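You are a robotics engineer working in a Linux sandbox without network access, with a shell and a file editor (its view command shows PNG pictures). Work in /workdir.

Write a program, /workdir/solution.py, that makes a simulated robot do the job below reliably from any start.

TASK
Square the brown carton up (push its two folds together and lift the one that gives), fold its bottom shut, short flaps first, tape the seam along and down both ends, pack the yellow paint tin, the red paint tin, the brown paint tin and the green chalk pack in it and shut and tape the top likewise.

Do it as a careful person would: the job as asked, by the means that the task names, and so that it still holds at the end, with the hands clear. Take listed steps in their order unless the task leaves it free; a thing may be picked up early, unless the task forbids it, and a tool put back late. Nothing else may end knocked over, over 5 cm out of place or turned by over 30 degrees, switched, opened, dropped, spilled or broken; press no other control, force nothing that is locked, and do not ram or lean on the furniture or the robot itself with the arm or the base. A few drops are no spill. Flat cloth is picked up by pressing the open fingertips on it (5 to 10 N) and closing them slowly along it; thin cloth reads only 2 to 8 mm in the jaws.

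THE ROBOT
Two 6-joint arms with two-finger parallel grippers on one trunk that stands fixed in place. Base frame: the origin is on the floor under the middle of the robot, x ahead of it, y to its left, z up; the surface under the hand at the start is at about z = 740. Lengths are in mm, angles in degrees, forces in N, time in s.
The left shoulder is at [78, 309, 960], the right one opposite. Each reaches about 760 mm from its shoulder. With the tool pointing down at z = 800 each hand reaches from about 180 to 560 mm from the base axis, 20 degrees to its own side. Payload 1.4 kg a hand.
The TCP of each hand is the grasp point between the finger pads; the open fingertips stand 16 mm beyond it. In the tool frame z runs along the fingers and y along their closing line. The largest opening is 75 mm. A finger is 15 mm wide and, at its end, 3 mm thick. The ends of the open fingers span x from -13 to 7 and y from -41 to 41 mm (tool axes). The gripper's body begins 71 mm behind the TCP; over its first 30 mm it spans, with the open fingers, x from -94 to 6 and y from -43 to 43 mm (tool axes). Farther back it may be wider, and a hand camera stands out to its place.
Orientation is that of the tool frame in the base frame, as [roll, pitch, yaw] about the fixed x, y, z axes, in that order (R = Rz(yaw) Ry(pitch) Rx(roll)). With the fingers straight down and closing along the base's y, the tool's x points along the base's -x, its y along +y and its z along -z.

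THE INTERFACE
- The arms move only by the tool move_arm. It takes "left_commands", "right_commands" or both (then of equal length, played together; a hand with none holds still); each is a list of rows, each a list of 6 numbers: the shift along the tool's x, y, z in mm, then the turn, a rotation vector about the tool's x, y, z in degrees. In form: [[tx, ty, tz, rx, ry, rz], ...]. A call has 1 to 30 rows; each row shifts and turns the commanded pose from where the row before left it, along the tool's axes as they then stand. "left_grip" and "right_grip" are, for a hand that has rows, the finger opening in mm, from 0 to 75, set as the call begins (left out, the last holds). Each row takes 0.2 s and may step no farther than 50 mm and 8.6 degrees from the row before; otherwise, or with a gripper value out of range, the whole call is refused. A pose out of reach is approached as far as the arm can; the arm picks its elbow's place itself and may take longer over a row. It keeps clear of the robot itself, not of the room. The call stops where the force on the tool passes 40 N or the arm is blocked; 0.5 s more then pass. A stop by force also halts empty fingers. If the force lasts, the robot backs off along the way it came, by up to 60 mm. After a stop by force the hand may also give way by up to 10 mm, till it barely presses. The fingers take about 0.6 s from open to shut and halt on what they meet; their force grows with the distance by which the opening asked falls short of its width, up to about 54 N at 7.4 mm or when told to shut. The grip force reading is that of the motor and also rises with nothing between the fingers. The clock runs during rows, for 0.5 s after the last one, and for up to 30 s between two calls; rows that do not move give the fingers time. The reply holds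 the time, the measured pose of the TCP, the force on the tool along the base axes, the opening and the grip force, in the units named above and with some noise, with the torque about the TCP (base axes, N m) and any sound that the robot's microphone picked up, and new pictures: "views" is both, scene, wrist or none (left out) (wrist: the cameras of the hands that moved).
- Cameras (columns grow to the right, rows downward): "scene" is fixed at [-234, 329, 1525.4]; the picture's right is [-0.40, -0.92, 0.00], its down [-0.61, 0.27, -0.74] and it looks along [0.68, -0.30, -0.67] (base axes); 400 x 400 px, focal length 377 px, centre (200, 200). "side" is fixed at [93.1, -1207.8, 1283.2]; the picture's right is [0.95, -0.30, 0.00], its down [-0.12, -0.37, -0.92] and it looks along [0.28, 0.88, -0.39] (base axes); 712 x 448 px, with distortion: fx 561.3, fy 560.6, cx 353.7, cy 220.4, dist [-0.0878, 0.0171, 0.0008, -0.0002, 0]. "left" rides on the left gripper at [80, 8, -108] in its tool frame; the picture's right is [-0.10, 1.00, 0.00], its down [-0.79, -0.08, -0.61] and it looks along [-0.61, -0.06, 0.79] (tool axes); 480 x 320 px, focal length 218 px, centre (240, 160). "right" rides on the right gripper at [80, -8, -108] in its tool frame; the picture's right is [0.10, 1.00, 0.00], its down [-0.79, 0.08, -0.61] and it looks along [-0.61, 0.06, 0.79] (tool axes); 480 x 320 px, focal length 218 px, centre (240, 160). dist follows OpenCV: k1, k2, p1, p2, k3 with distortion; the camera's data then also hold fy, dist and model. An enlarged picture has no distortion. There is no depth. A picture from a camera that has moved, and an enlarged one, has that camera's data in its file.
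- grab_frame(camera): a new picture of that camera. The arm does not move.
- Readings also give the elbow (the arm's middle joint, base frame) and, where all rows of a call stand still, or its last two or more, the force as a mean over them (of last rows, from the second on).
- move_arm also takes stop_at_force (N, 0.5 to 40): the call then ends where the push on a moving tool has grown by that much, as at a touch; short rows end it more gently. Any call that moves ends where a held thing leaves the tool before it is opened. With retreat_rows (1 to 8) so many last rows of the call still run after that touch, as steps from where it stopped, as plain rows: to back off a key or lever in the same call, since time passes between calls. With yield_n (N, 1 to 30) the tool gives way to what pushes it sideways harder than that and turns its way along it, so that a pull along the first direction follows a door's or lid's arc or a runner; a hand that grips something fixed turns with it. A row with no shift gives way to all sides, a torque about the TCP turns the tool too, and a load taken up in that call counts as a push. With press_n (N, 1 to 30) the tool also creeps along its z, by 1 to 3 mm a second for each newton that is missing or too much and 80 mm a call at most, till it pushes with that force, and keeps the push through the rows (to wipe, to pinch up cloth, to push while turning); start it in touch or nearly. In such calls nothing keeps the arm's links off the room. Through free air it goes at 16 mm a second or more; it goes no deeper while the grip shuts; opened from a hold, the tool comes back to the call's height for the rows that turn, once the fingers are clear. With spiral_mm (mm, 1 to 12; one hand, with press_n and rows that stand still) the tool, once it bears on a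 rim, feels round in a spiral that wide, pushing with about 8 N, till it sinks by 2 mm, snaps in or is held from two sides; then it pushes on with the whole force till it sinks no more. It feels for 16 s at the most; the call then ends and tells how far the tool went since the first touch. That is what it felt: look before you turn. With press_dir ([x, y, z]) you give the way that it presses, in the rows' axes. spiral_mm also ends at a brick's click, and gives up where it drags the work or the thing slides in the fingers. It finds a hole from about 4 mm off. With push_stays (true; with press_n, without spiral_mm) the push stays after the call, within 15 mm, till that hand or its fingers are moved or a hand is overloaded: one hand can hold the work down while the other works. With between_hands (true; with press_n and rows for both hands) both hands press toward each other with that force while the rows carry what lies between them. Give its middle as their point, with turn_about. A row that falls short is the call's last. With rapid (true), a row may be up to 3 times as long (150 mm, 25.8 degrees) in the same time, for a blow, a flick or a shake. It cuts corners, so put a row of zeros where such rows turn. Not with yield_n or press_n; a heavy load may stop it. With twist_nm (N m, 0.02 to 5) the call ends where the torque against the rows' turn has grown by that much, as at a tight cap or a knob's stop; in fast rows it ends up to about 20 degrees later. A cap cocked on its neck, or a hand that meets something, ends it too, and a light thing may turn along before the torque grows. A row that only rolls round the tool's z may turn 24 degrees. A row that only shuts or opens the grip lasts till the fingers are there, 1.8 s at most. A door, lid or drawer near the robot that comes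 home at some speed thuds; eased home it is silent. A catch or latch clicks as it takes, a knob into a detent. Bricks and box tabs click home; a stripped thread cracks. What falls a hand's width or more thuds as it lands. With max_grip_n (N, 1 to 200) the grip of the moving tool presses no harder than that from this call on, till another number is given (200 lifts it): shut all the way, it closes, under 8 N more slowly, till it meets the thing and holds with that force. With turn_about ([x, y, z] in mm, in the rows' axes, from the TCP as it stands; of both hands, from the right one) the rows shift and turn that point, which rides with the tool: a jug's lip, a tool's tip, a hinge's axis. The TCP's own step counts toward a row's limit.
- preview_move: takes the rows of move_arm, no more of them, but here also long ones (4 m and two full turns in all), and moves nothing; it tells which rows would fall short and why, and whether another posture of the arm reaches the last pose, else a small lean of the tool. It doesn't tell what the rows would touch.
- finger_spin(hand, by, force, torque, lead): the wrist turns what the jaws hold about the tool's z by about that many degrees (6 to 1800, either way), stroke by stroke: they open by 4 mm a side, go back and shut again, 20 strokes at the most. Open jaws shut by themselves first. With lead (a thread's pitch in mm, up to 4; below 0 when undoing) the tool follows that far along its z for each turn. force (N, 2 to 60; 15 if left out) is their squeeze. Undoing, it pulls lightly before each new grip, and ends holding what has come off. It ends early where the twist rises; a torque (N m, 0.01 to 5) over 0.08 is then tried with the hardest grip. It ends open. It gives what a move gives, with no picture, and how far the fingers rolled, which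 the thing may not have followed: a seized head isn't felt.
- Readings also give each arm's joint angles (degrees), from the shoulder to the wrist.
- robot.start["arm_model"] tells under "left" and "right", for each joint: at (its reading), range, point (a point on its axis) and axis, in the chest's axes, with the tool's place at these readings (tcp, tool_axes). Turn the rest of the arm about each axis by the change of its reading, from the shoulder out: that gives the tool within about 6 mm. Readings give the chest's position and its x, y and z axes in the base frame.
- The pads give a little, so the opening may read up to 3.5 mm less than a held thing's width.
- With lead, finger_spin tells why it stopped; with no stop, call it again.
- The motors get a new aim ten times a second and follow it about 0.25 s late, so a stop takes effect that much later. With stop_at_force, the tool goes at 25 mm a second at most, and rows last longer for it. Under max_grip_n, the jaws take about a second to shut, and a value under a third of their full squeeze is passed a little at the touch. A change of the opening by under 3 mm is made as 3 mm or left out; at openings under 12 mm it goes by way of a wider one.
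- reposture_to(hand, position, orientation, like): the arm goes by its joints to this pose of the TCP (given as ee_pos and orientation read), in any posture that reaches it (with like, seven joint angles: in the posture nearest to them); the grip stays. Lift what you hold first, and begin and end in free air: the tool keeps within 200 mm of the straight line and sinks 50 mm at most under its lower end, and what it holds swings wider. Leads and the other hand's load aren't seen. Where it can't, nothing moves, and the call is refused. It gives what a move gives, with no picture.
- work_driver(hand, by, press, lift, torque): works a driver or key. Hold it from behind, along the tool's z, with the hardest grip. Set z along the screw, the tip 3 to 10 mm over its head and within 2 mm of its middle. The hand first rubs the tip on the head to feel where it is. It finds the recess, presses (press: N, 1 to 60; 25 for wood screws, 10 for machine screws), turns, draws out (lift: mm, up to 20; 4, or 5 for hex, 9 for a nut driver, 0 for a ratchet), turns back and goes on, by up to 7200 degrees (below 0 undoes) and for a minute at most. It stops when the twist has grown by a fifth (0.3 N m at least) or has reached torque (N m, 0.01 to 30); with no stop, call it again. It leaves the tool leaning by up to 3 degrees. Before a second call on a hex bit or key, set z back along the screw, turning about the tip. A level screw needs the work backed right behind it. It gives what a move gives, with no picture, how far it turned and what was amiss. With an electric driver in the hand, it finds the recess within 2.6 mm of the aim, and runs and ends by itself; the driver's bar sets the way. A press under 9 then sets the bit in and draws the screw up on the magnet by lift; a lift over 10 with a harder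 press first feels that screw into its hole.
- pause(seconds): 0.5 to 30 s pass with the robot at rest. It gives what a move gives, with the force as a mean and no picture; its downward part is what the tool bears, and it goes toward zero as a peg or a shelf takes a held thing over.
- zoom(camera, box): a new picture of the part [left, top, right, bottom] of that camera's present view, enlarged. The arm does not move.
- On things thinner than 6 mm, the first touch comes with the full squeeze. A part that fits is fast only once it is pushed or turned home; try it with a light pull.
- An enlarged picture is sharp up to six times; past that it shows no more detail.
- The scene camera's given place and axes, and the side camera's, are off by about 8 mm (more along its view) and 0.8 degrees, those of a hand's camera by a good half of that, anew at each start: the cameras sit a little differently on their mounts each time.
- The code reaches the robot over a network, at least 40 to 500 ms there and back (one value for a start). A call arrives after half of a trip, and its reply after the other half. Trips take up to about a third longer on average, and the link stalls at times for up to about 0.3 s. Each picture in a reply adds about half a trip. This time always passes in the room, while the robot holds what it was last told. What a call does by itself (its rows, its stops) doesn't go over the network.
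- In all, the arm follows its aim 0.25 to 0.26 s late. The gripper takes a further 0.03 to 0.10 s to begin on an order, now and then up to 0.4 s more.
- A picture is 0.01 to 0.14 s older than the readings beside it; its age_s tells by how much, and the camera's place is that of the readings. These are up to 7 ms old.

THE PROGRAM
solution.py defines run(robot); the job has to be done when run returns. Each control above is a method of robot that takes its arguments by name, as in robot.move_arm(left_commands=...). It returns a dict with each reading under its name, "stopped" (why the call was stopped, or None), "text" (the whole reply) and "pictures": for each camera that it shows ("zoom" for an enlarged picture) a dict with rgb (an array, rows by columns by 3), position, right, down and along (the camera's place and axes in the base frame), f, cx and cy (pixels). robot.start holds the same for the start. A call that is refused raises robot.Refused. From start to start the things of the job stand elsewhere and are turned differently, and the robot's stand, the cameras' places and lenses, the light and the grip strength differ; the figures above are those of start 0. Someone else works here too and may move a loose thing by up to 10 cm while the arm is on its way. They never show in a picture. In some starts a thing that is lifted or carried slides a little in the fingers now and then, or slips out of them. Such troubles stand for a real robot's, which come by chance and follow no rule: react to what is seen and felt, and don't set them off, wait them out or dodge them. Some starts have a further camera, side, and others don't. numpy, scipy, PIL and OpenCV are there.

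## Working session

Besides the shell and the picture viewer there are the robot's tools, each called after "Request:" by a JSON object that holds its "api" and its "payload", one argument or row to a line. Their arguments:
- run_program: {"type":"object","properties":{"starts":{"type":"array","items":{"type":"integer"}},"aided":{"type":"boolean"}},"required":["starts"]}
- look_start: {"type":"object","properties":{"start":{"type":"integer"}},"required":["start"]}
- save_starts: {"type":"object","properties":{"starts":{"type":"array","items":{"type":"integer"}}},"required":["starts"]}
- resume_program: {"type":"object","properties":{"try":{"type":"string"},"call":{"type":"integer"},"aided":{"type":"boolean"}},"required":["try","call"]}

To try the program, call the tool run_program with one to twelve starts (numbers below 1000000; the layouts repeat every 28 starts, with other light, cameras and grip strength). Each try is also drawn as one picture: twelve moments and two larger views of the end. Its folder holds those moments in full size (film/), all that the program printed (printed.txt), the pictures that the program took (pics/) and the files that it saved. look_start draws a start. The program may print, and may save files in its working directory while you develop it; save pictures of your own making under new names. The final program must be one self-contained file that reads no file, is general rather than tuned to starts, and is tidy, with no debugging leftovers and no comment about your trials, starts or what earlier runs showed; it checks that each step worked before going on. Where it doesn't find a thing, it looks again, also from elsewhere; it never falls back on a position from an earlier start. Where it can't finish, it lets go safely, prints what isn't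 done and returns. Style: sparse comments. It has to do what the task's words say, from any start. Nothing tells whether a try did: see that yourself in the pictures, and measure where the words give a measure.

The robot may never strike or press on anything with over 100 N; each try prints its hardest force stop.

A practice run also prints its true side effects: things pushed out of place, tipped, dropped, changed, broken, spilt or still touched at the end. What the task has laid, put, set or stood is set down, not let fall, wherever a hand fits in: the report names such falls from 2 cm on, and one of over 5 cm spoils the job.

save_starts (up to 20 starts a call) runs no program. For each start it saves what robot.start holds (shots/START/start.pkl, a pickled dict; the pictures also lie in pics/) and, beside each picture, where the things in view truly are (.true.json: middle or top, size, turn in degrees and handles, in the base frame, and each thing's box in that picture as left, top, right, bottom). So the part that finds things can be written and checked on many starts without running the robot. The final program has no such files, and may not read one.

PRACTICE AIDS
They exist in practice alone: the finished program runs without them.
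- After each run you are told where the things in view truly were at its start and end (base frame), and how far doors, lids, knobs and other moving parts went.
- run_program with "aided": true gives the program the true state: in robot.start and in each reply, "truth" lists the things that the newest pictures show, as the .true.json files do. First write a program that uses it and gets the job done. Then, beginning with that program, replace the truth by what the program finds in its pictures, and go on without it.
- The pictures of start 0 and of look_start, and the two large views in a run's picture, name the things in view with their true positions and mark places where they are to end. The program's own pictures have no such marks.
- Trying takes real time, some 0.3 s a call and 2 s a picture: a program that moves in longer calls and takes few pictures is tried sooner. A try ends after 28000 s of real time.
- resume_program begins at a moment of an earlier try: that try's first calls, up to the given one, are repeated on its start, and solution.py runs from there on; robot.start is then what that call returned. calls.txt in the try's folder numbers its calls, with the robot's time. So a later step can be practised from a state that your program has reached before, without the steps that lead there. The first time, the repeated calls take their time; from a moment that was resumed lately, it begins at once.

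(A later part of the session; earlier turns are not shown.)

```bash
cd /workdir; cat src/40_job.py
```

```text
# ---------------------------------------------------------------- looking and moving things

def resting(side):
    return Pose((300, 400 * SIDE[side], 1040), hand(0, 10))


def between(a, b, count=None):
    count = count or int(np.linalg.norm((b.spot - a.spot) / (18, 18, 7))) + 3
    return [a.at(a.spot + k * (b.spot - a.spot), roll=a.roll + k * (b.roll - a.roll)) for k in np.linspace(0, 1, count)]


class Bench(Body):
    def __init__(self, robot):
        super().__init__(robot)
        self.blocks = {'stand': Block(Pose((20, 0, 860)), 150, 420, 35), 'unseen': Block(level(500, 0), 400, 700, 70),
                       'leaflet': Block(level(586, 0, -90) @ SHEET @ Pose((0, 148, -60)), 700, 150, 62)}
        self.spots, self.grips, self.table, self.carton = {}, {}, None, None

    def note(self, name, spot):
        self.spots[name], self.blocks[name] = V(*spot), block_of(name, spot)

    def note_carton(self, carton):
        self.carton, self.blocks['carton'] = carton, carton.block

    def rest(self, *sides):
        for side in sides or SIDE:
            self.travel(side, resting(side), 75)

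    def on_table(self, points):
        return np.array([cv2.pointPolygonTest(self.table, (float(p[0]), float(p[1])), True) for p in points])

    def clearance(self, block, *ignore):
        balls = block.balls
        return min(other.gap(balls) for name, other in self.blocks.items() if name not in ignore)

    def footing(self, carton):
        corners = carton.frame(slab((-103.5, 103.5), (-73.5 * sin(carton.shear), 73.5 * sin(carton.shear)), (-50.5, 50.5)))
        return min(self.on_table(corners).min() / 2 + 4, self.clearance(carton.block, 'carton') / 2)

    def snap(self, side):
        return View(self.robot.grab_frame(camera=side)['pictures'][side], self.arms[side])

    def view(self, side, point, heading, distance=400, slant=40):
        """A picture of a point from about this direction."""
        arm, gap = self.arms[side], self.gap(side, 75)

        def pose(x):
            R = hand(x[0], x[1]) @ Rz(x[2])
            return place(point - x[3] * R[:, 2], R @ Ry(21), arm.mount.p)

        def margins(x):
            q = arm.joints(pose(x))
            yield slack(q)
            yield gap(q) / 3

        x, margin = nearest(margins, (heading, slant, 0, distance), (10, 7, 35, 35), (4, 3, 3, 3))
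        if margin < 2:
            return []
        self.travel(side, pose(x), 75, rest=2)
        return [self.snap(side)]

    def study(self, side, point, count):
        """Pictures of a point from postures that differ as widely as they can."""
        arm, gap, rng, found = self.arms[side], self.gap(side, 75), np.random.default_rng(1), []
        for _ in range(2500):
            R = hand(rng.uniform(-100, 100), rng.uniform(-20, 60)) @ Rz(rng.uniform(-110, 110))
            sight = R @ V(-sin(25), 0, cos(25))
            if sight[2] < -0.55:
                q = arm.joints(place(point - sight * rng.uniform(240, 430), R, arm.mount.p))
                found += [q] * bool(slack(q) > 8 and gap(q) > 30)
        chosen, views = [arm.q], []
        for _ in range(min(count, len(found))):
            chosen.append(found[np.linalg.norm(V(*found)[:, None] - V(*chosen), axis=2).min(1).argmax()])
        del chosen[0]
        while chosen:
            self.travel(side, arm.true(chosen.pop(np.abs(V(*chosen) - arm.q).max(1).argmin())), 75, rest=2)
            views.append(self.snap(side))
        self.rest(side)
        return views

    def survey(self, count):
        """Calibrates the arms on the flat carton and finds the table and all that stands on it."""
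        views = []
        for side, s in SIDE.items():
            for pose in (resting(side), Pose((400, 280 * s, 1120), hand(0, 28)),
                         Pose((350, 240 * s, 1080), hand(-10 * s, 18) @ Rz(80 * s))):
                self.travel(side, pose, 75, rest=2)
                views.append(self.snap(side))
            self.rest(side)
        flat = find_flat(views)
        if flat is None:
            for side, s in SIDE.items():
                views += self.study(side, V(450, 150 * s, TABLE), 3)
            flat = find_flat(views)
        if flat is None:
            raise Trouble('the flat carton is not to be seen')
        for side in SIDE:
            views += self.study(side, V(*flat[:2], TABLE), count)
        flat, seen = calibrate(views, flat)
        self.report('calibrate', flat, seen, views=views)  #DEV
        for arm in self.arms.values():
            arm.aim = arm.true(arm.q_aim)
        if seen < 0.6:
            raise Trouble('the flat carton does not look as it should')
        self.note_carton(Carton(*flat[:2], wrap(flat[2] + 180 * turned_round(views, flat) + 90) - 90))
        self.table = find_table(views, V(*flat[:2], TABLE))
        leaflet = find_leaflet(views)
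        if leaflet is not None:
            self.note('leaflet', leaflet)
        for name in ('gun', *GOODS):
            self.locate(name, views)
        self.blocks.pop('unseen', None)
        self.report('survey', self.spots)  #DEV

    def search(self, name, views):
        spots = grid((200, 820), (-750, 550), 10)
        spots = spots[self.on_table(spots) > 0]
        for other in {'gun', 'leaflet', 'carton'} & set(self.blocks) - {name}:
            block = self.blocks[other]
            spots = spots[(np.abs(block.pose.inverse()(spots + 30 * UP)) > block.half + 5).any(1)]
        if name == 'gun':
            spots = around(hunt(views, 'red', drum(25, [55], 60), drum(58, [55], 45), spots)[1], 10, 10)
        return find_thing(views, name, spots)

    def locate(self, name, views=()):
        """Finds a thing in these pictures, or else in new ones from ever more places."""
        side = 'right' if name == 'gun' else 'left'
        views, s = list(views), SIDE[side]
        places = [(side, 450, 350 * s), (side, 600, 120 * s), (side, 330, 100 * s), (side, 550, 550 * s),
                  (OTHER[side], 450, -200 * s)]
        if name in self.spots:
            places.insert(0, (side, *self.spots[name][:2]))
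        while True:
            spot = self.search(name, views) if views else None
            if spot is not None:
                return self.note(name, spot)
            if not places:
                raise Trouble(f'the {GOODS.get(name, "tape gun")} is not to be seen')
            eye, x, y = places.pop(0)
            views += self.view(eye, V(x, y, TABLE), atan(y - 300 * SIDE[eye], x - 60), 350, 20)
            if eye != side:
                self.rest(eye)

    def look(self, *guesses):
        """Finds the carton in one of the states that it may be in."""
        guesses, views = guesses or [self.carton], []
        for swing in (45, 10):
            for side, s in SIDE.items():
                views += self.view(side, guesses[0].block.pose.p, -swing * s)
                self.rest(side)
            carton, seen = max((find_carton(views, guess) for guess in guesses), key=lambda found: found[1])
            self.report('look', carton, seen, views=views, guesses=guesses)  #DEV
            if seen > 0.7:
                break
        if seen < 0.5:
            raise Trouble('the carton is not to be made out')
        self.note_carton(carton)
        return carton

    def reach(self, side, name, spot, grip):
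        """The margins of a grip on a thing at this spot."""
        pose = level(*spot) @ grip
        for pose in (pose, pose @ Pose((0, 0, -65)), pose.moved(0, 0, 50)):
            yield self.room(name, **{side: (pose, OPEN)})
        balls = self.arms[side].balls(self.arms[side].joints(level(*spot) @ grip), OPEN[-len(PALM):])
        yield height(balls) / 2
        yield self.blocks['carton'].gap(balls) / 2

    def pick(self, side, name, choose):
        """Lifts a thing by the grip that choose gives, if it gives one. It is looked at again from close by."""
        arm = self.arms[side]
        for _ in range(6):
            grip = choose()
            if grip is None:
                return False
            self.travel(side, level(*self.spots[name]) @ grip @ Pose((0, 0, -65)), 75, ignore=[name], rest=2)
            if self.still_there(side, name):
                self.move(**{side: level(*self.spots[name]) @ grip @ Pose((0, 0, -30))}, step=15, rest=2)
                if self.still_there(side, name) and self.lift(side, name, grip):
                    return True
            self.move(**{side: arm.aim @ Pose((0, 0, -50)), side + '_grip': 75})
            self.locate(name)
        raise Trouble(f'the {GOODS.get(name, "tape gun")} can not be picked up')

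    def still_there(self, side, name):
        old, view = self.spots[name], self.snap(side)
        spot = find_thing([view], name, around(old, 20, 5), old[2])
        self.report('close', name, old, spot, views=[view])  #DEV
        if spot is None or np.hypot(*spot[:2] - old[:2]) > 20:
            return False
        self.note(name, spot)
        return True

    def lift(self, side, name, grip):
        arm, pose = self.arms[side], level(*self.spots[name]) @ grip
        width = 20 if name == 'gun' else SIZES[name][1]
        self.move(**{side: pose @ Pose((0, 0, -14))}, step=10)
        self.settle(side, within=1)
        self.move(**{side: pose}, step=7)
        if abs(self.grip(side, 0) - width) < 7:
            arm.held, self.grips[side] = balls_of(name, grip), (name, grip)
            arm.load = (GUN_WEIGHT, grip.inverse()(GUN_MIDDLE)) if name == 'gun' else None
            try:
                self.move(**{side: [pose.moved(0, 0, 15), pose.moved(0, 0, 48)]}, step=12, rest=3)
            except Trouble:
                pass
            if abs(arm.width - width) < 7:
                del self.blocks[name]
                return True
        self.report('missed', name, arm.width)  #DEV
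        self.empty(side)
        self.grip(side, 75)
        return False

    def empty(self, side):
        self.arms[side].load, self.arms[side].held = None, NOTHING
        self.grips.pop(side, None)

    def put(self, side, spot):
        name, grip = self.grips[side]
        pose = level(*spot) @ grip
        self.travel(side, pose.moved(0, 0, 48))
        self.move(**{side: pose.moved(0, 0, 10)}, step=15)
        self.settle(side, within=1)
        self.move(**{side: pose}, step=4)
        self.empty(side)
        self.note(name, spot)
        self.move(**{side: pose})
        self.grip(side, 75)
        self.move(**{side: [pose @ Pose((0, 0, -30)), pose.moved(0, 0, 30) @ Pose((0, 0, -50))]})

    def best_grip(self, name):
        """The left hand's most comfortable grip on one of the goods, and its margin."""
        spot = self.spots[name]
        bearing = atan(spot[1] - 300, spot[0] - 60) - spot[2]
        centre, steps, counts = (bearing, 20), (15, 5), (4, 7)
        if name == 'green':
            centre, steps, counts = (bearing - wrap(bearing, 180), 20), (10, 5), (1, 7)
        x, margin = nearest(lambda x: self.reach('left', name, spot, carrying(name, *x)), centre, steps, counts)
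        return carrying(name, *x), margin

    def packing_grip(self, name, spot):
        headings = (0, 180) if name == 'green' else V(0, -20, 20, -40, 40) - spot[2]
        return best_of((packing(name, heading) for heading in headings),
                       lambda grip: [10, *self.reach('left', name, spot, grip)])

    def parking(self, name, spot):
        """The margins of a spot at which one of the goods can wait."""
        yield (self.on_table([spot])[0] - 25) / 3
        yield (self.clearance(block_of(name, spot), name) - 15) / 2
        yield self.packing_grip(name, spot)[1]

    def rake(self, name):
        """Draws a thing nearer that lies too far for a grip, with the fingers behind it."""
        x, y = self.spots[name][:2]
        frame = level(x, y, atan(y - 300, x - 60))
        way = [frame @ place(V(r, 0, z), hand(0, 49)) for r, z in ((0, 75), (48, 50), (52, 18), (-90, 18), (-80, 70))]
        self.travel('left', way[0], 40, ignore=[name])
        self.move(left=way[1:], step=12)
        self.note(name, (*frame(-130, 0, 0)[:2], self.spots[name][2]))
        self.locate(name)

    def park(self, name):
        """Sets one of the goods down on the left, out of the way and in easy reach."""
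        def choose():
            grip, margin = self.best_grip(name)
            return grip if margin > 0 or name != 'green' else None

        for _ in range(3):
            if self.pick('left', name, choose):
                break
            self.rake(name)
        else:
            raise Trouble(f'the {GOODS[name]} is out of reach')
        grip = self.grips['left'][1]
        heading = atan(grip.R[1, 1], grip.R[0, 1]) - 90

        def margins(spot):
            yield 8 + spot[1] / 300
            yield from self.parking(name, spot)
            yield from self.reach('left', name, spot, grip)

        spots = product(range(440, 279, -20), range(500, 259, -20), (0, -30, 30))
        self.put('left', best_of((V(x, y, wrap(yaw - heading)) for y, x, yaw in spots), margins)[0])

    def clear_table(self):
        while True:
            waiting = [name for name in GOODS if self.spots[name][1] < 265]
            if not waiting:
                return self.rest('left')
            self.park(max(waiting, key=lambda name: self.best_grip(name)[1] - self.spots[name][0] / 200))

    def shift_gun(self, spot):
        """Lays the tape gun down at another spot. Returns the posture and the grip in which it was taken."""
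        def margins(x):
            for end in (self.spots['gun'], spot):
                yield from self.reach('right', 'gun', end, carrying('gun', 0, x[0]))

        self.pick('right', 'gun', lambda: carrying('gun', 0, nearest(margins, [25], [5], [4])[0][0]))
        grip = self.grips['right'][1]
        posture = self.right.joints(level(*self.spots['gun']) @ grip)
        self.put('right', spot)
        self.rest('right')
        return posture, grip

    def station(self, margins, nominal, **state):
        """The spot near the nominal one with the most room for a step, and whether the carton is as well off where it is."""
        def all_margins(spot):
            carton = self.carton.at(spot, **state)
            yield self.footing(carton)
            yield from margins(carton)

        steps = (15, 30, 6)
        spot, margin = nearest(all_margins, nominal, steps, (7, 7, 4))
        off = self.carton.spot - spot
        here = min(10, *all_margins(self.carton.spot))
        self.report('station', margins.__name__, spot, margin, here)  #DEV
        return spot, np.linalg.norm(off / steps) < 2.5 and here > margin - 2.5

    def bring(self, margins, nominal):
        """Brings the carton to where a step has room."""
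        for _ in range(4):
            spot, fine = self.station(margins, nominal)
            if fine:
                break
            (self.slide if self.carton.shear < 20 else self.drag)(self.carton.at(spot))
        return self.carton

    def sweep(self, a, b):
        return min(self.footing(carton) for carton in between(a, b, 7)[1:])

    def slide(self, goal):
        """Slides the flat carton under the right hand's open fingertips, by a detour if it needs one."""
        start = self.carton
        way = between(start, goal)
        if self.sweep(start, goal) < min(4, self.footing(start), self.footing(goal)) - 1:
            spot, _ = nearest(lambda x: (self.sweep(start, start.at(x)), self.sweep(start.at(x), goal)),
                              (start.spot + goal.spot) / 2, (30, 40, (goal.yaw - start.yaw) / 2), (3, 2, 1))
            way = between(start, start.at(spot)) + between(start.at(spot), goal)[1:]

        def pressing(x, carton, z, force=0):
            point = V(x[2], x[3], 0) @ Rz(goal.yaw) + z * UP
            return (level(*carton.spot) @ place(point, hand(x[0] - goal.yaw, x[1]), PAD)).pushing(-force * UP)

        def margins(x):
            for carton, z in ((start, 60), (start, 8), (way[len(way) // 2], 8), (goal, 8)):
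                yield self.room(right=(pressing(x, carton, z), OPEN))

        x, margin = nearest(margins, ((goal.yaw - start.yaw) / 2 + 20, 5, 0, 0), (20, 5, 15, 15), (3, 3, 3, 3))
        self.report('slide', [c.spot for c in (start, way[len(way) // 2], goal)], x, margin)  #DEV
        self.travel('right', pressing(x, start, 60), 75)
        self.move(right=[pressing(x, start, 16), pressing(x, start, 7, 8)], step=10)
        pull, twist = np.zeros(3), 0
        for carton in way[1:] + [goal] * 3:
            aim = pressing(x, carton, 7, 8)
            self.move(right=aim.pushing(pull).twisting(twist * UP), step=12, swing=4)
            pull = np.clip(pull + (0.2, 0.2, 0) * (aim(TIP) - self.right.pose(TIP)), -8, 8)
            twist = np.clip(twist + 0.1 * rotvec(aim.R @ self.right.pose.R.T)[2], -0.5, 0.5)
        self.move(right=[pressing(x, goal, 7, 3), pressing(x, goal, 14), pressing(x, goal, 70)], step=15)
        self.note_carton(goal)
        self.look()

    def carry(self, frames, holds, half, force):
        """Takes the carton through these frames between the two hands."""
        def both(frames, out=0, force=0):
            return {h: [astride(frame, h, *holds[h], half, out, force) for frame in frames] for h in SIDE}

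        for side, (pose,) in both(frames[:1], 25).items():
            self.travel(side, pose, 0)
        self.settle(*SIDE)
        self.move(**both(frames[:1], 4), step=8)
        self.move(**both(frames[:1], 0, force))
        self.move(**both(frames[1:], 0, force), step=12, swing=4)
        self.move(**both(frames[-1:], 3))
        self.move(**both(frames[-1:], 25), step=8)

    def astride_room(self, carton, side, pose):
        arm = self.arms[side]
        q = arm.joints(pose)
        if slack(q) < 0:
            return slack(q)
        balls = arm.balls(q, SHUT)
        return min(self.room(**{side: (pose, SHUT)}), height(balls) / 1.5, 1.5 * carton.block.gap(balls[balls[:, 3] > 10]))

    def drag(self, goal):
        """Drags the standing carton between both hands toward the goal, halfway if one hold can't do it all."""
        start, walls = self.carton, ((0, 103.5), (-90, 73.5))
        at = (0, -25 if start.lower == CLOSED else -65)
        holds = list(product((35, 45, 55, 65), range(120, 241, 15)))

        @lru_cache(None)
        def rooms(carton):
            return np.array([[[min(self.astride_room(carton, side, astride(carton.rim @ level(0, 0, yaw, 0), side, *hold, at, half, out))
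                                   for out in (0, 25)) for hold in holds] for side in SIDE] for yaw, half in walls])

        def leg(a, b):
            return min(np.minimum(rooms(a), rooms(b)).max(2).min(1).max(), self.sweep(a, b) + 4)

        def legs(spot):
            yield self.footing(start.at(spot))
            yield leg(start, start.at(spot))
            yield leg(start.at(spot), goal)

        if leg(start, goal) < 5:
            spot, margin = nearest(legs, (max(start.x, goal.x) - 40, -30, -48), (25, 50, 8), (2, 2, 1), 8)
            if margin > leg(start, goal) + 2:
                goal = start.at(spot)
        way = between(start, goal, 5)
        table = np.min([rooms(carton) for carton in way[::2]], axis=0)
        k = table.max(2).min(1).argmax()
        self.report('drag', start.spot, goal.spot, walls[k], [holds[row.argmax()] for row in table[k]], table[k].max(1))  #DEV
        self.carry([carton.rim @ level(0, 0, walls[k][0], 0) for carton in way],
                   {side: (*holds[row.argmax()], at) for side, row in zip(SIDE, table[k])}, walls[k][1], 8)
        self.note_carton(goal)
        self.rest()
        self.look()
```

```bash
cd /workdir; cat src/50_steps.py; cat dev/harness.py; cat tools/b.sh
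```

```text
# ---------------------------------------------------------------- the job

# Where the carton best stands for each step (x, y, yaw), as far as the table and the things on it allow.
SQUARING_SPOT, SHORT_FLAPS_SPOT, LONG_FLAPS_SPOT = (440, -120, -90), (405, 0, -84), (480, -120, -85)
TAPING_SPOT, TURNING_SPOT, PACKING_SPOT = (460, -60, -28), (415, 0, -90), (400, 10, -42)


def opened(flat):
    return flat.at((*level(*flat.spot)(-85, 0, 0)[:2], flat.yaw), shear=85)


class Roller:
    """Leads the tape gun's roller along the carton, learning where the surface is from how the arm gives."""

    def __init__(self, bench, rim):
        self.bench, self.rim, self.shift, self.pull = bench, rim, np.zeros(3), 0.0

    def pose(self, distance, lean, force, out=0):
        point, normal, run = track(distance)
        pose = rolling(self.rim, point + self.shift + normal * (out - force), lean)
        return pose.pushing(self.rim.R @ (self.pull * run - force * normal), TAPING.inverse()(ROLLER))

    def roll(self, distance, force, lean=None, left=None):
        """Returns how far the roller stays behind."""
        lean = gun_lean(distance) if lean is None else lean
        self.bench.move(left, self.pose(distance, lean, force), step=6, swing=3)
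        point = (self.rim.inverse() @ self.bench.right.pose @ TAPING.inverse())(ROLLER) - self.shift * (1, 0, 1)
        got = distance_on_track(point)
        on_track, normal, _ = track(got)
        above = (point - on_track) @ normal + force
        self.bench.report('roll', V(distance, lean, force), V(distance - got, above, point[1], self.pull), self.shift, self.bench.reply.get('heard', ''))  #DEV
        if abs(distance - got) > 35 or abs(above) > 25:
            raise Trouble('the roller has left the carton')
        self.pull = np.clip(self.pull + 0.08 * (distance - got), -1, 4)
        self.shift = self.shift + normal * above * (force > 3) - V(0, 0.5 * point[1], 0)
        return distance - got

    def round_edge(self, *distances):
        for distance in distances:
            behind = self.roll(distance, 1.5)
        for _ in range(6):
            if behind < 3:
                return
            behind = self.roll(distances[-1], 1.5)
        raise Trouble('the roller does not get round the edge')


class Job(Bench):
    def make_room(self):
        self.rest()
        self.survey(5)
        self.park_gun()
        self.clear_table()
        self.bring(self.squaring_room, SQUARING_SPOT)
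        self.survey(9)
        self.gun_rest = self.spots['gun'][:3]

    def park_gun(self):
        """Lays the tape gun out of the way, turned so that it can be taken for taping."""
        def spot(x):
            return V(*place(V(*x[:2], 0), Rz(x[2]), TAPING.p).p[:2], x[2])

        def margins(x):
            yield (self.on_table([spot(x)])[0] - 30) / 3
            yield self.clearance(block_of('gun', spot(x)), 'gun') / 2
            for grip in (TAPING, carrying('gun', 0, 25)):
                yield from self.reach('right', 'gun', spot(x), grip)

        self.gun_home = self.shift_gun(spot(nearest(margins, (340, -630, 50), (20, 30, 6), (7, 5, 3))[0]))

    def return_gun(self):
        posture, grip = self.gun_home
        home = self.right.true(posture) @ grip.inverse()
        self.shift_gun(V(*home.p[:2], atan(home.R[1, 0], home.R[0, 0])))

    def squaring_room(self, flat):
        yield self.room(left=(backing(flat, 0), SHUT), right=(at_fold(flat, 'right', 255, 0), SHUT))
        yield self.room(left=(backing(flat, 100), SHUT), right=(raising(flat, (100, 6), 100), SHUT))
        yield self.room(right=(raising(flat, (100, 6), 145), SHUT))
        yield self.room(left=(standing_up(opened(flat), flat.spot, 0) @ Pose((0, 0, -55)), OPEN)) + 6

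    def square(self):
        for _ in range(3):
            flat = self.bring(self.squaring_room, SQUARING_SPOT)
            self.push_folds(flat)
            self.note_carton(opened(flat))
            self.rest()
            if abs(self.look(opened(flat), flat).shear - 90) < 25:
                return
        raise Trouble('the carton does not stay open')

    def push_folds(self, flat):
        def right(u, z, inward=0, down=0):
            return at_fold(flat, 'right', u, z, inward, down)

        def fingertip():
            return level(*flat.spot).inverse()(self.right.pose(0, 3, 16)) + (70, 0, 0)

        self.travel('left', at_fold(flat, 'left', -114, 70), 0)
        self.travel('right', right(255, 70), 0)
        self.settle(*SIDE)
        self.move([at_fold(flat, 'left', -113, 12), at_fold(flat, 'left', -108, 2, 0, 8)],
                  [right(254, 12), right(254, 0, 0, 4)], step=15)
        z = fingertip()[2] + 8.5
        self.move(right=[right(254, z), right(246, z)], step=6)
        self.settle('right')
        self.move(right=right(234, z, 4), step=3)
        self.move(backing(flat, 0), right(234, z, 21))
        hinge = fingertip()[0] - 133, z - 5
        self.report('hinge', V(*hinge))  #DEV
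        angles = np.arange(5, 106, 4)
        self.move([backing(flat, a) for a in angles], [raising(flat, hinge, a) for a in angles], step=12)
        self.move([at_fold(flat, 'left', -130, 10, lean=50), at_fold(flat, 'left', -170, 70, lean=45),
                   at_fold(flat, 'left', -250, 160)])
        self.move(right=[raising(flat, hinge, a) for a in range(109, 146, 4)], step=12)
        self.move(right=[raising(flat, hinge, a, max(0, (a - 100) / 45), max(0, 100 - a)) for a in range(140, 74, -5)])
        self.move(right=raising(flat, hinge, 75, 0, 65).moved(0, 0, 20))

    def short_flaps_room(self, carton):
        for side in SIDE:
            for angle, out in ((0, 30), (90, 0), (165, 0)):
                yield self.room(**{side: (on_short_flap(carton.rim, side, angle, out), SHUT),
                                   OTHER[side]: (steadying(carton, OTHER[side]), SHUT)})
            yield self.room(**{side: (steadying(carton, side) @ Pose((0, 0, -65)), OPEN)})

    def pinch_flap(self, side, pose, approach, opening):
        self.travel(side, pose @ Pose((0, 0, -approach)), opening)
        self.move(**{side: pose}, step=15)
        self.report('pinch', side, self.grip(side, 0))  #DEV

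    def let_flap_go(self, side, opening, retreat):
        self.grip(side, opening)
        self.move(**{side: self.arms[side].aim @ Pose((0, 0, -retreat))})

    def standing_room(self, carton):
        for share in (1, 0.7):
            yield self.room(left=(standing_up(self.carton, carton.spot, share), SHUT))

    def stand_up(self):
        for _ in range(3):
            lying = replace(self.carton, upper=STRAIGHT, lower=STRAIGHT)
            spot, _ = self.station(self.standing_room, SHORT_FLAPS_SPOT, roll=0)
            grip = pinch(lying, 1, -50, -45, -28)
            self.travel('left', grip.moved(0, 0, -22) @ Pose((0, 0, -55)), 70)
            self.move(left=grip.moved(0, 0, -22), step=12)
            self.move(left=[grip.moved(0, 0, -12)] * 3, left_grip=0)
            self.report('pinch', self.left.width)  #DEV
            standing = lying.at(spot, roll=0)
            self.move(left=[standing_up(lying, spot, share) for share in np.linspace(0, 1, 19)[1:]])
            self.move(left=[pinch(standing, 1, -50, -45, bend) for bend in (-7, 0)], step=8, swing=3)
            self.let_flap_go('left', 40, 60)
            self.note_carton(standing)
            if self.look(standing, lying).roll == 0:
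                return
        raise Trouble('the carton does not stand up')

    def fold_short_flaps(self):
        for side in ('right', 'left'):
            carton = self.bring(self.short_flaps_room, SHORT_FLAPS_SPOT)
            self.pinch_flap(OTHER[side], steadying(carton, OTHER[side]), 65, 60)
            self.crease_short_flap(carton, side)
            self.let_flap_go(OTHER[side], 40, 70)
            upper = list(carton.upper)
            upper[2 + SIDE[side]] = 77
            self.rest()
            self.look(replace(carton, upper=tuple(upper)))

    def crease_short_flap(self, carton, side):
        """Bends a short flap deep into the carton, so that it stays about level, while the other hand holds on."""
        s, arm, holder = -SIDE[side], self.arms[side], self.arms[OTHER[side]]
        held, first, rim = holder.aim, holder.pose.p, carton.rim
        self.travel(side, on_short_flap(rim, side, 0, 30), 0)
        self.settle(side)
        angles, force = [0, 0, 0], 2.5
        for _ in range(20):
            aim = min(angles[-1] + 20, 168)
            normal = rim.R @ V(s * cos(aim), 0, sin(aim))
            self.move(**{side: on_short_flap(rim, side, aim, 0, force),
                         holder.side: held.pushing(force * normal * (1, 1, 0), np.zeros(3))}, step=12)
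            rim = carton.rim.moved((holder.pose.p - first) * (1, 1, 0))
            lag = arm.pose(PAD) - arm.aim(PAD)
            point = rim.inverse()(arm.pose(PAD) - normal * (3.5 + 10 * abs(normal @ arm.aim.R[:, 0])))
            angles.append(wrap(atan(100 - s * point[0], point[2] + 3.5) - 90) + 90)
            force = np.clip(force + 0.2 * lag @ normal, 0, 12)
            if angles[-1] > 164 or angles[-1] > 150 and force > 6 and angles[-1] - angles[-2] < 3 \
                    or force > 11 and angles[-1] - angles[-3] < 3:
                break
        self.report('short', side, V(*angles[3:]), force)  #DEV
        way = [on_short_flap(rim, side, a) for a in (150, 135, 120, 100, 85) if a < angles[-1] or a == 85]
        self.move(**{side: way + [way[-1].moved(0, 0, 90)], holder.side: held}, step=15)

    def long_flaps_room(self, carton):
        for s in (1, -1):
            keeper = on_both_short_flaps(carton, s, -4), OPEN
            yield self.room(left=(bending(carton, s, 0) @ Pose((0, 0, -50)), SHUT), right=(on_both_short_flaps(carton, s, 90), OPEN))
            yield self.room(left=(bending(carton, s, 40), SHUT), right=keeper)
            yield self.room(left=(bending(carton, s, 82), SHUT))

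    def fold_long_flaps(self):
        for s in (1, -1):
            carton = self.bring(self.long_flaps_room, LONG_FLAPS_SPOT)
            self.crease_long_flap(carton, s)
            upper = list(carton.upper)
            upper[1 + s] = 40
            self.rest()
            self.look(replace(carton, upper=tuple(upper)))

    def crease_long_flap(self, carton, s):
        """Rolls a long flap down over the short ones, which the right hand keeps down till it covers them."""
        covered = 44 if s > 0 else 32
        self.travel('right', on_both_short_flaps(carton, s, 85), 75)
        self.move(right=on_both_short_flaps(carton, s, 60), step=15)
        self.settle('right')
        self.move(right=[on_both_short_flaps(carton, s, 20), on_both_short_flaps(carton, s, -4, 4)], step=6)
        self.pinch_flap('left', pinch(carton, s, -86, -83), 50, 45)
        self.move(left=[bending(carton, s, a) for a in np.linspace(0, covered, 7)[1:]], step=10, swing=4)
        self.move(right=[on_both_short_flaps(carton, s, z) for z in (20, 90)], step=15)
        self.move(left=[bending(carton, s, a) for a in np.linspace(covered, 82, 7)[1:]], step=10, swing=4)
        self.move(left=[bending(carton, s, a) for a in (70, 60, 50)] + [pinch(carton, s, -86, -83, 42)], step=10, swing=4)
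        self.let_flap_go('left', 20, 50)

    def taping_room(self, carton):
        gun = np.vstack([hand_balls(20), balls_of('gun', TAPING)])
        first, second = (on_both_long_flaps(carton, 3), hand_balls(45)), (beside_seam(carton, 4), SHUT)
        for distance, left in ((-TAPE_END, first), (-110, first), (-35, first), (82, second), (125, second), (TAPE_END, second)):
            point, normal, _ = track(distance)
            out = 25 * (abs(distance) == TAPE_END)
            yield self.room('gun', left=left, right=(rolling(carton.rim, point + out * normal, gun_lean(distance)), gun))
        yield self.room('gun', left=second, right=(rolling(carton.rim, point + out * normal, 28), gun))
        yield self.room(left=(on_both_long_flaps(carton, 80), OPEN))

    def tape(self):
        carton = self.bring(self.taping_room, TAPING_SPOT)
        self.pick('right', 'gun', lambda: TAPING)
        self.run_tape(carton)
        self.rest('left')
        self.put('right', self.gun_rest)
        self.rest('right')
        self.look()

    def run_tape(self, carton):
        roller = Roller(self, carton.rim)
        self.travel('right', roller.pose(-TAPE_END, 0, 0, 29))
        self.settle('right')
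        self.travel('left', on_both_long_flaps(carton, 80), 75)
        self.settle('left')
        for z, force, opening in ((42, 3, 75), (25, 9, 60), (12, 11, 45), (3, 12, 45)):
            self.move(left=on_both_long_flaps(carton, z, force), left_grip=opening, step=5)
        self.move(right=roller.pose(-TAPE_END, 0, 0, 4), step=5)
        self.settle('right')
        roller.roll(-TAPE_END, 7)
        roller.pull = 0.8
        for distance in (10, 20, 30, 38):
            roller.roll(distance - TAPE_END, 7)
        roller.round_edge(-130, -120, -110, -100, -88)
        for distance in (-88, -76, -63, -50, -35):
            roller.roll(distance, 7)
        away = on_both_long_flaps(carton, 20)
        self.move(left=[on_both_long_flaps(carton, 4), away, away.moved(carton.rim.R @ V(-100, 60, 50))])
        self.note_carton(replace(carton, upper=CLOSED))
        self.travel('left', Pose((330, 330, 1000), hand(-30, 30)), 0)
        for distance in (-20, -5, 10, 25, 40, 55, 70, 82):
            roller.roll(distance, 7)
        self.travel('left', beside_seam(carton, 35))
        self.settle('left')
        self.move(left=[beside_seam(carton, 8), beside_seam(carton, 4, 15)], step=8)
        roller.roll(90, 7)
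        roller.round_edge(95, 105, 115, 125, 137)
        roller.shift[2] = 0
        for distance in (137, 146, 155, 164, TAPE_END):
            roller.roll(distance, 7, left=beside_seam(carton, 4, 15, 3))
        for lean in range(52, 27, -6):
            roller.roll(TAPE_END, 5, lean)
            if 'snap' in str(self.reply.get('heard')):
                break
        roller.pull = 0
        self.move(beside_seam(carton, 4, 15), roller.pose(TAPE_END, lean, 0, 20), step=5)
        self.move([beside_seam(carton, 4), beside_seam(carton, 35)], roller.pose(TAPE_END, lean, 0, 25).moved(0, 0, 70), step=10)

    def tipping(self, carton, spot):
        """The hold and the frames that tip the carton away from the robot by a quarter turn."""
        way = between(carton, carton.at(spot, roll=carton.roll + 90), 7)
        hold = (54, 118, (-28, -12)) if carton.roll == 0 else (54, 30, (-22, -28))
        return hold, way, [carton.frame] + [c.frame.moved(0, 0, 15) for c in way] + [way[-1].frame]

    def turning_room(self, carton):
        for roll in range(int(carton.roll), 91, 90):
            hold, way, frames = self.tipping(replace(carton, roll=roll), carton.spot)
            for carton_, frame, out in zip(way[::3], frames[::4], (25, 0, 25)):
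                yield self.footing(carton_) + 3
                for side in SIDE:
                    pose = astride(frame, side, *hold, out=out)
                    yield self.room(**{side: (pose, SHUT)})

    def turn_over(self):
        self.bring(self.turning_room, TURNING_SPOT)
        for _ in range(5):
            carton = self.carton
            if carton.roll == 180:
                return self.note_carton(replace(carton, roll=0, upper=STRAIGHT, lower=CLOSED, shear=180 - carton.shear))
            hold, way, frames = self.tipping(carton, self.station(self.turning_room, TURNING_SPOT)[0])
            self.carry(frames, dict.fromkeys(SIDE, hold), 103.5, 10)
            self.note_carton(way[-1])
            self.rest()
            self.look(way[-1], carton)
        raise Trouble('the carton does not turn over')

    def packing_room(self, carton):
        for name in GOODS:
            for inset, z in ((16, 225), (0, 150), (0, 35)):
                yield self.room(left=(in_slot(carton, name, inset, z), OPEN))

    def pack(self, name):
        def choose():
            grip, margin = self.packing_grip(name, self.spots[name])
            return grip if margin > 2 else None

        carton = self.bring(self.packing_room, PACKING_SPOT)
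        if not self.pick('left', name, choose):
            self.park(name)
            self.pick('left', name, choose)
        floor = SIZES[name][2] + 5
        self.travel('left', in_slot(carton, name, 16, 225))
        self.move(left=[in_slot(carton, name, *at) for at in ((16, 185), (0, 150), (0, floor + 50))], step=15)
        self.settle('left')
        self.move(left=[in_slot(carton, name, 0, floor + z) for z in (16, 0)], step=6)
        self.report('packed', name, self.left.pose.p - self.left.aim.p, self.left.width)  #DEV
        self.empty('left')
        self.grip('left', self.left.width + 10)
        self.move(left=[in_slot(carton, name, *at) for at in ((0, 140), (11, 205))], step=20)
        del self.spots[name]
        self.rest('left')
        self.look()

    def steps(self):
        return [('make room', self.make_room), ('square the carton up', self.square), ('stand it on its top', self.stand_up),
                ("fold the bottom's short flaps", self.fold_short_flaps), ("fold the bottom's long flaps", self.fold_long_flaps),
                ('tape the bottom', self.tape), ('turn the carton over', self.turn_over),
                *[(f'pack the {GOODS[name]}', partial(self.pack, name)) for name in GOODS],
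                ("fold the top's short flaps", self.fold_short_flaps), ("fold the top's long flaps", self.fold_long_flaps),
                ('tape the top', self.tape), ('put the tape gun back', self.return_gun)]


import pickle, sys, types, time, traceback, os
np.set_printoptions(precision=1, suppress=True, linewidth=220)
def _register():
    m = sys.modules.get(__name__) or sys.modules.setdefault(__name__, types.ModuleType(__name__))
    for k in ('Pose', 'Block', 'Arm', 'Carton', 'View'): setattr(m, k, globals()[k])
class _Un(pickle.Unpickler):
    def find_class(s, mod, name): return globals()[name] if name in ('Pose', 'Block', 'Arm', 'Carton', 'View') else super().find_class(mod, name)
class Counter:
    def __init__(s, robot, n=0): s._r = robot; s.n = n; s.start = robot.start; s.Refused = robot.Refused; s.truth = {}; s.fresh = set()
    def __getattr__(s, k):
        f = getattr(s._r, k)
        def g(**kw):
            r = f(**kw); s.n += 1; s.last = r
            for t in r.get('truth', []): n = t['name'].replace('brown carton ', ''); s.truth[n] = t; s.fresh.add(n)
            return r
        return g
def fmt(x):
    if isinstance(x, Carton): return f'[{x.x:.0f} {x.y:.0f} {x.yaw:.1f} r{x.roll:.0f} s{x.shear:.0f} U' + ','.join('%.0f' % a for a in x.upper) + ' L' + ','.join('%.0f' % a for a in x.lower) + ']'
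    if isinstance(x, (float, np.floating)): return '%.2f' % x
    if isinstance(x, dict): return ' '.join(f'{k}{fmt(v)}' for k, v in x.items())
    if isinstance(x, (list, tuple)): return '(' + ' '.join(map(fmt, x)) + ')'
    return str(x)
class Dev(Job):
    gauge = Pose((0, 0, 0))
    def say(s, *a):
        with open('log.txt', 'a') as f: print(s.robot.n, *map(fmt, a), file=f)
    def snap(s, side):
        pic = s.robot.grab_frame(camera=side)['pictures'][side]; v = View(pic, s.arms[side]); v.n = s.robot.n; v.raw = pic['rgb']; return v
    def true_carton(s):
        T, F = s.robot.truth, s.robot.fresh; g = lambda n: s.gauge(T[n]['centre']); o = []
        if {'back wall', 'brown carton'} <= F: o.append((g('back wall') + g('brown carton')) / 2)
        elif {'left wall', 'right wall'} <= F: o.append((g('left wall') + g('right wall')) / 2)
        if 'brown carton' in F: o += ['y%.1f' % (wrap(T['brown carton']['yaw'] + atan(s.gauge.R[1, 0], s.gauge.R[0, 0]) + 70, 180) - 70), 't%s' % T['brown carton'].get('tilt')]
        for n in ('right wall', 'left wall'):
            if n in F: o.append('s%.0f' % T[n]['now']); break
        return o + [''.join(w[0] for w in n.replace('back', 'k').split()[:2]) + '=%.0f' % T[n]['now'] for n in sorted(F) if 'flap' in n and 2.5 < abs(T[n]['now']) and abs(T[n]['now'] - 90) > 1.5]
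    def report(s, what, *a, views=None, **k):
        T = s.robot.truth; extra = []
        if what == 'calibrate' and 'back wall' in T:
            w = T['back wall']; yaw = atan(w['axis'][1], w['axis'][0]) + 90; yaw = a[0][2] + wrap(yaw - a[0][2], 180)
            true = level(*w['centre'][:2], atan(w['axis'][1], w['axis'][0]) + 90) @ Pose((-70, 0, 0))
            s.gauge = level(*a[0]) @ level(*true.p[:2], yaw).inverse(); extra = ['true', true.p[:2], yaw]
        if what == 'calibrate': extra += [arm.offset for arm in s.arms.values()]
        if what == 'survey':
            for n, x in a[0].items():
                t = T.get(GOODS.get(n, {'gun': 'red tape gun', 'leaflet': 'carton leaflet'}.get(n)))
                if t: extra += [n, (x[:2] - s.gauge(V(*t['centre']) + (n == 'gun') * Rz(t['yaw']) @ V(36, 8.5, 0))[:2])]
            extra += ['table', s.table[:, 0].min(0), s.table[:, 0].max(0)]
        if what == 'close':
            t = T.get(GOODS.get(a[0], 'red tape gun')); extra = [find_thing.score, find_thing.seen]
            if t: extra += ['true', s.gauge(V(*t['centre']) + (a[0] == 'gun') * Rz(t['yaw']) @ V(36, 8.5, 0)), t['yaw'], t.get('tilt')]
        if what == 'look': extra = ['| true'] + s.true_carton()
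        if views is not None:
            _register(); s.robot.fresh = set()
            pickle.dump((what, a, k, [(v.arm.side, v.q, cv2.imencode('.png', v.raw)[1], v.f, v.centre) for v in views], s.arms, s.gauge, T), open('v_%04d_%s.pkl' % (s.robot.n, what), 'wb'))
        s.say(what, *a, *extra)
    def send(s, commands, rest=0, **o):
        try: super().send(commands, rest, **o)
        finally:
            for h in commands:
                w = s.arms[h].__dict__.pop('worst', (99,))
                if w[0] < -0.5: s.say('  LIMIT', h, V(*w))
                a = s.arms[h]
                with open('trace.txt', 'a') as f: print(s.robot.n, h[0], 'tip', a.pose(TIP), 'err', a.pose(TIP) - a.aim(TIP), 'rot', rotvec(a.pose.R @ a.aim.R.T), 'F', a.aim.wrench[:3], a.force, 'w', a.width, file=f)
            g = gap_between(*[a.balls(a.q) for a in s.arms.values()])
            if g < 8: s.say('  NEAR', round(g))
            heard = s.reply.get('heard')
            if heard and 'rip' != str(heard): s.say('  heard', heard)
def run(robot):
    _register(); first = 0
    if RESUME:
        first = RESUME[1]; n, state = _Un(open(f'/workdir/runs/{RESUME[0]}/state_{first}.pkl', 'rb')).load()
        job = Dev.__new__(Dev); job.__dict__.update(state); job.robot = Counter(robot, n)
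    else: job = Dev(Counter(robot))
    import builtins; globals()['print'] = lambda *a, **k: builtins.print(*a, **k) if k else job.say(*a)
    t0 = time.time()
    for i, (name, step) in enumerate(job.steps()):
        if i < first: continue
        pickle.dump((job.robot.n, {k: v for k, v in job.__dict__.items() if k not in ('robot', 'reply')}), open(f'state_{i}.pkl', 'wb'))
        job.say('==', i, name, 't%.0f real %.0f cpu %.0f' % (getattr(job, 'reply', robot.start)['time_s'], time.time() - t0, time.process_time()))
        if i >= LAST: break
        try: job.do(name, step) if hasattr(job, 'do') else step()
        except Exception as e:
            job.say('FAILED', [l.strip()[18:] for l in traceback.format_exc().split('\n') if 'File' in l][1:], repr(e)); builtins.print('FAILED', i, name, job.robot.n, repr(e)); return
    builtins.print('done', job.robot.n)
#!/bin/bash
# b.sh LAST [run stage] [extra.py] : development build
cd /workdir; R=None; [ -n "$2" ] && R="('$2',$3)"
{ cat src/10_base.py src/20_sight.py src/30_poses.py src/40_job.py src/50_steps.py; echo; echo "LAST=${1:-99}; RESUME=$R"; cat dev/harness.py $4; } > solution.py; python3 -m py_compile solution.py
[ -n "$2" ] && grep "== $3 " runs/$2/log.txt; true
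```

```bash
cd /workdir; cat runs/091_start6/trace.txt | cut -c1-200; tools/b.sh 5 091_start6 3 scratch/x.py; cat scratch/x.py
```

```text
204 l tip [440.   75.6 813.5] err [-1.6 -1.1  3.5] rot [ 0.2 -0.  -0.2] F [0. 0. 0.] [-2.6  0.4  0.6] w 0.0
205 r tip [ 422.4 -293.1  809.4] err [-2.   1.4  0.9] rot [-0.5 -0.1  0.1] F [0. 0. 0.] [-5.   0.2  0.1] w 0.0
206 l tip [445.6  78.1 809.7] err [ 4.   1.4 -0.3] rot [-0.4 -0.4  0.2] F [0. 0. 0.] [ 3.6 -1.4 -0.1] w 0.0
206 r tip [ 424.8 -295.4  809.1] err [ 0.5 -0.9  0.6] rot [-0.1 -0.1 -0.1] F [0. 0. 0.] [-5.2  3.1  0.8] w 0.0
207 l tip [439.8  77.3 808.5] err [-1.9  0.6 -1.5] rot [ 0.2  0.5 -0.2] F [0. 0. 0.] [10.  -0.7 -0.7] w 0.0
207 r tip [ 424.  -292.4  807.3] err [-0.3  2.2 -1.2] rot [0.3 0.3 0.2] F [0. 0. 0.] [-3.1  0.4  1.4] w 0.0
208 l tip [437.9  76.2 807. ] err [-3.8 -0.5 -3. ] rot [ 0.2  0.9 -0.2] F [0. 0. 0.] [1.6 0.  0.4] w 0.0
208 r tip [ 424.  -295.9  808. ] err [-0.3 -1.4 -0.5] rot [ 0.3  0.3 -0.3] F [0. 0. 0.] [ 2.  -0.1 -1.3] w 0.0
209 l tip [440.7  78.1 807.5] err [-0.9  1.4 -2.5] rot [0.1 0.5 0.2] F [0. 0. 0.] [-4.8  0.4 -1.1] w 0.0
209 r tip [ 424.2 -293.9  807.2] err [-0.1  0.6 -1.3] rot [0.3 0.1 0.1] F [0. 0. 0.] [ 3.3 -1.9 -1.3] w 0.0
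210 l tip [442.1  75.8 809.6] err [ 0.4 -0.9 -0.4] rot [-0.1 -0.2  0. ] F [0. 0. 0.] [ 2.9 -1.6 -1. ] w 0.0
210 r tip [ 424.1 -294.4  807.9] err [-0.3  0.1 -0.6] rot [-0.   0.   0.1] F [0. 0. 0.] [ 4.8 -2.4 -2.1] w 0.0
211 l tip [438.8  77.2 736.8] err [-2.6  6.5 -5.2] rot [ 2.1 -0.2 -0.2] F [ 0.  0. -8.] [1.  2.  8.8] w 0.0
211 r tip [ 420.5 -295.   737.8] err [-3.9 -1.5 -0.7] rot [-0.6  0.3  0.2] F [ 0.  0. -4.] [-6.9  2.2  7.1] w 0.0
212 r tip [ 422.7 -285.9  742.5] err [-2.1 -0.3 -3.7] rot [-0.6  0.5  0.2] F [0. 0. 0.] [ 4.  -1.5 -2.3] w 0.0
213 r tip [ 425.3 -286.5  748.3] err [ 0.6 -1.   2. ] rot [ 0.1 -0.3 -0.2] F [0. 0. 0.] [-0.2  1.  -2.5] w 0.0
214 r tip [ 425.9 -284.6  748.5] err [1.1 1.  2.2] rot [ 0.1 -0.1 -0.1] F [0. 0. 0.] [-5.8  1.3  0.6] w 0.0
215 r tip [ 425.8 -287.   748.2] err [ 1.1 -1.5  1.9] rot [ 0.1 -0.3 -0.1] F [0. 0. 0.] [-2.   1.4  1.9] w 0.0
216 r tip [ 424.7 -284.2  746.3] err [-0.1  1.4  0. ] rot [ 0.  -0.   0.3] F [0. 0. 0.] [ 0.  -0.4  1.4] w 0.0
217 r tip [ 425.7 -286.6  746.1] err [ 0.9 -1.  -0.1] rot [-0.1 -0.1 -0.2] F [0. 0. 0.] [ 2.8 -0.4  0.9] w 0.0
218 r tip [ 422.7 -261.9  747.6] err [-2.7 11.7  1.4] rot [2.3 0.9 0. ] F [0.2 4.  0. ] [ 3.8 -2.  -1.8] w 0.0
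219 l tip [436.3  70.3 739.7] err [-5.   1.6 -2.3] rot [ 1.   0.1 -0.6] F [ -1. -21.  -8.] [-0.1 21.8  7.5] w 0.0
219 r tip [ 422.2 -256.   748.9] err [-3.1 17.6  2.7] rot [ 3.2  1.1 -0.2] F [ 1. 21.  0.] [  2.1 -19.   -0.2] w 0.0
220 l tip [441.6  74.7 738.4] err [ 0.3  6.  -3.6] rot [1.5 0.1 0.5] F [ 0.  0. -3.] [2.4 0.2 3.2] w 0.0
220 r tip [431.8 -77.3 872.6] err [-2.3  8.8 -3.8] rot [0.7 0.5 0.7] F [ 0.1  3.2 -6. ] [-8.6 -3.2  3.4] w 0.0
221 l tip [447.4 214.1 898. ] err [-0.6  1.5 -2. ] rot [-0.2  0.7  0.5] F [0. 0. 0.] [-5.6 -0.9 -3.2] w 0.0
222 r tip [435.7 -10.7 832.6] err [-2.  -2.2 11. ] rot [-0.   0.5 -0.1] F [ 0.   1.  -4.5] [-8.6 -7.7  9.4] w 0.0
223 r tip [ 429.2 -185.7  873.1] err [-0.3 -1.1 -3.4] rot [-0.2  0.7 -0.3] F [0. 0. 0.] [-0.9  1.1  0.4] w 0.0
224 r tip [ 426.3 -225.7  892.7] err [-1.3 -1.2 -3.8] rot [-0.2  0.6 -0.3] F [0. 0. 0.] [0.4 1.3 0. ] w 0.0
225 l tip [ 304.2  401.8 1027.5] err [1.5 1.8 3.3] rot [ 0.2 -0.1  0.2] F [0. 0. 0.] [ 3.5 -0.1  2.1] w 74.9
226 r tip [ 301.6 -399.9 1025.5] err [-1.1  0.1  1.3] rot [ 0.1  0.  -0.3] F [0. 0. 0.] [ 0.5  0.9 -0.7] w 74.9
227 l tip [ 337.3   62.9 1025.5] err [-2.  -1.1 -1.6] rot [-0.   0.4 -0.7] F [0. 0. 0.] [-3.8  3.  -3.3] w 74.9
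229 l tip [ 302.9  402.8 1025.8] err [0.2 2.8 1.5] rot [0.4 0.2 0.3] F [0. 0. 0.] [4.4 0.9 3.7] w 74.9
230 r tip [ 330.4 -108.6 1030.9] err [-2.   5.1 -0.5] rot [-0.1  0.3  0.2] F [0. 0. 0.] [-3.5 -3.5 -3.3] w 74.9
232 r tip [ 301.8 -399.5 1025.5] err [-1.   0.5  1.2] rot [-0.4  0.5 -0.4] F [0. 0. 0.] [ 4.7 -0.6  2.7] w 74.9
233 l tip [330.1  73.1 897.1] err [-0.6 -1.3 -2.8] rot [ 0.4  0.7 -0.2] F [0. 0. 0.] [0.5 0.5 3.5] w 69.8
234 l tip [360.8  31.3 880.2] err [-1.3 -1.9 -1.5] rot [ 0.4  0.3 -0.4] F [0. 0. 0.] [-1.5  3.4  2.3] w 69.8
235 l tip [367.   26.9 909.5] err [ 4.9 -6.2 17.9] rot [-1.6 -3.  -0.7] F [0. 0. 0.] [-0.5  0.4 -2.5] w 2.5
236 l tip [480.9  39.6 980.4] err [ 3.2  3.6 -4. ] rot [ 1.  -0.1  0.4] F [0. 0. 0.] [-11.7   3.1  -6.1] w 2.5
237 l tip [473.3  30.9 955.7] err [ 0.8 -4.5  1. ] rot [-0.5  0.1 -0.2] F [0. 0. 0.] [11.2 -2.7  4.2] w 2.5
238 l tip [473.2  31.1 955.5] err [ 0.6 -4.3  0.8] rot [-0.5 -0.  -0.1] F [0. 0. 0.] [ 5.7 -1.1  1.5] w 39.6
239 l tip [469.6  80.1 993.8] err [ 1.5  2.5 -3.3] rot [0.4 0.5 0.5] F [0. 0. 0.] [-7.   1.  -4.4] w 39.6
240 l tip [ 287.7   74.9 1066.6] err [ 1.1 -3.3 -1.4] rot [-0.4 -0.  -0.4] F [0. 0. 0.] [ 2.7 -3.1  3.2] w 74.5
242 l tip [ 301.8  399.9 1024.2] err [-1.  -0.1 -0.1] rot [-0.1  0.1  0.7] F [0. 0. 0.] [5.3 0.8 3.6] w 74.5
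243 r tip [ 280.9  -82.6 1069.4] err [-0.6  2.5 -2.9] rot [-0.   0.5 -0.1] F [0. 0. 0.] [-1.  -2.8 -3.2] w 74.9
245 r tip [ 303.1 -401.2 1024. ] err [ 0.4 -1.2 -0.3] rot [-0.2 -0.1  0. ] F [0. 0. 0.] [ 2.  -0.1  1.3] w 74.9
245 == 3 fold the bottom's short flaps t430 real 41 cpu 2
SQUARING_SPOT=(440,-120,-88)
_old=Job.squaring_room
def squaring_room(s,c):
    del_=s.blocks.pop('gun',None)
    r=list(_old(s,c))
    if del_: s.blocks['gun']=del_
    return r
Job.squaring_room=squaring_room
```

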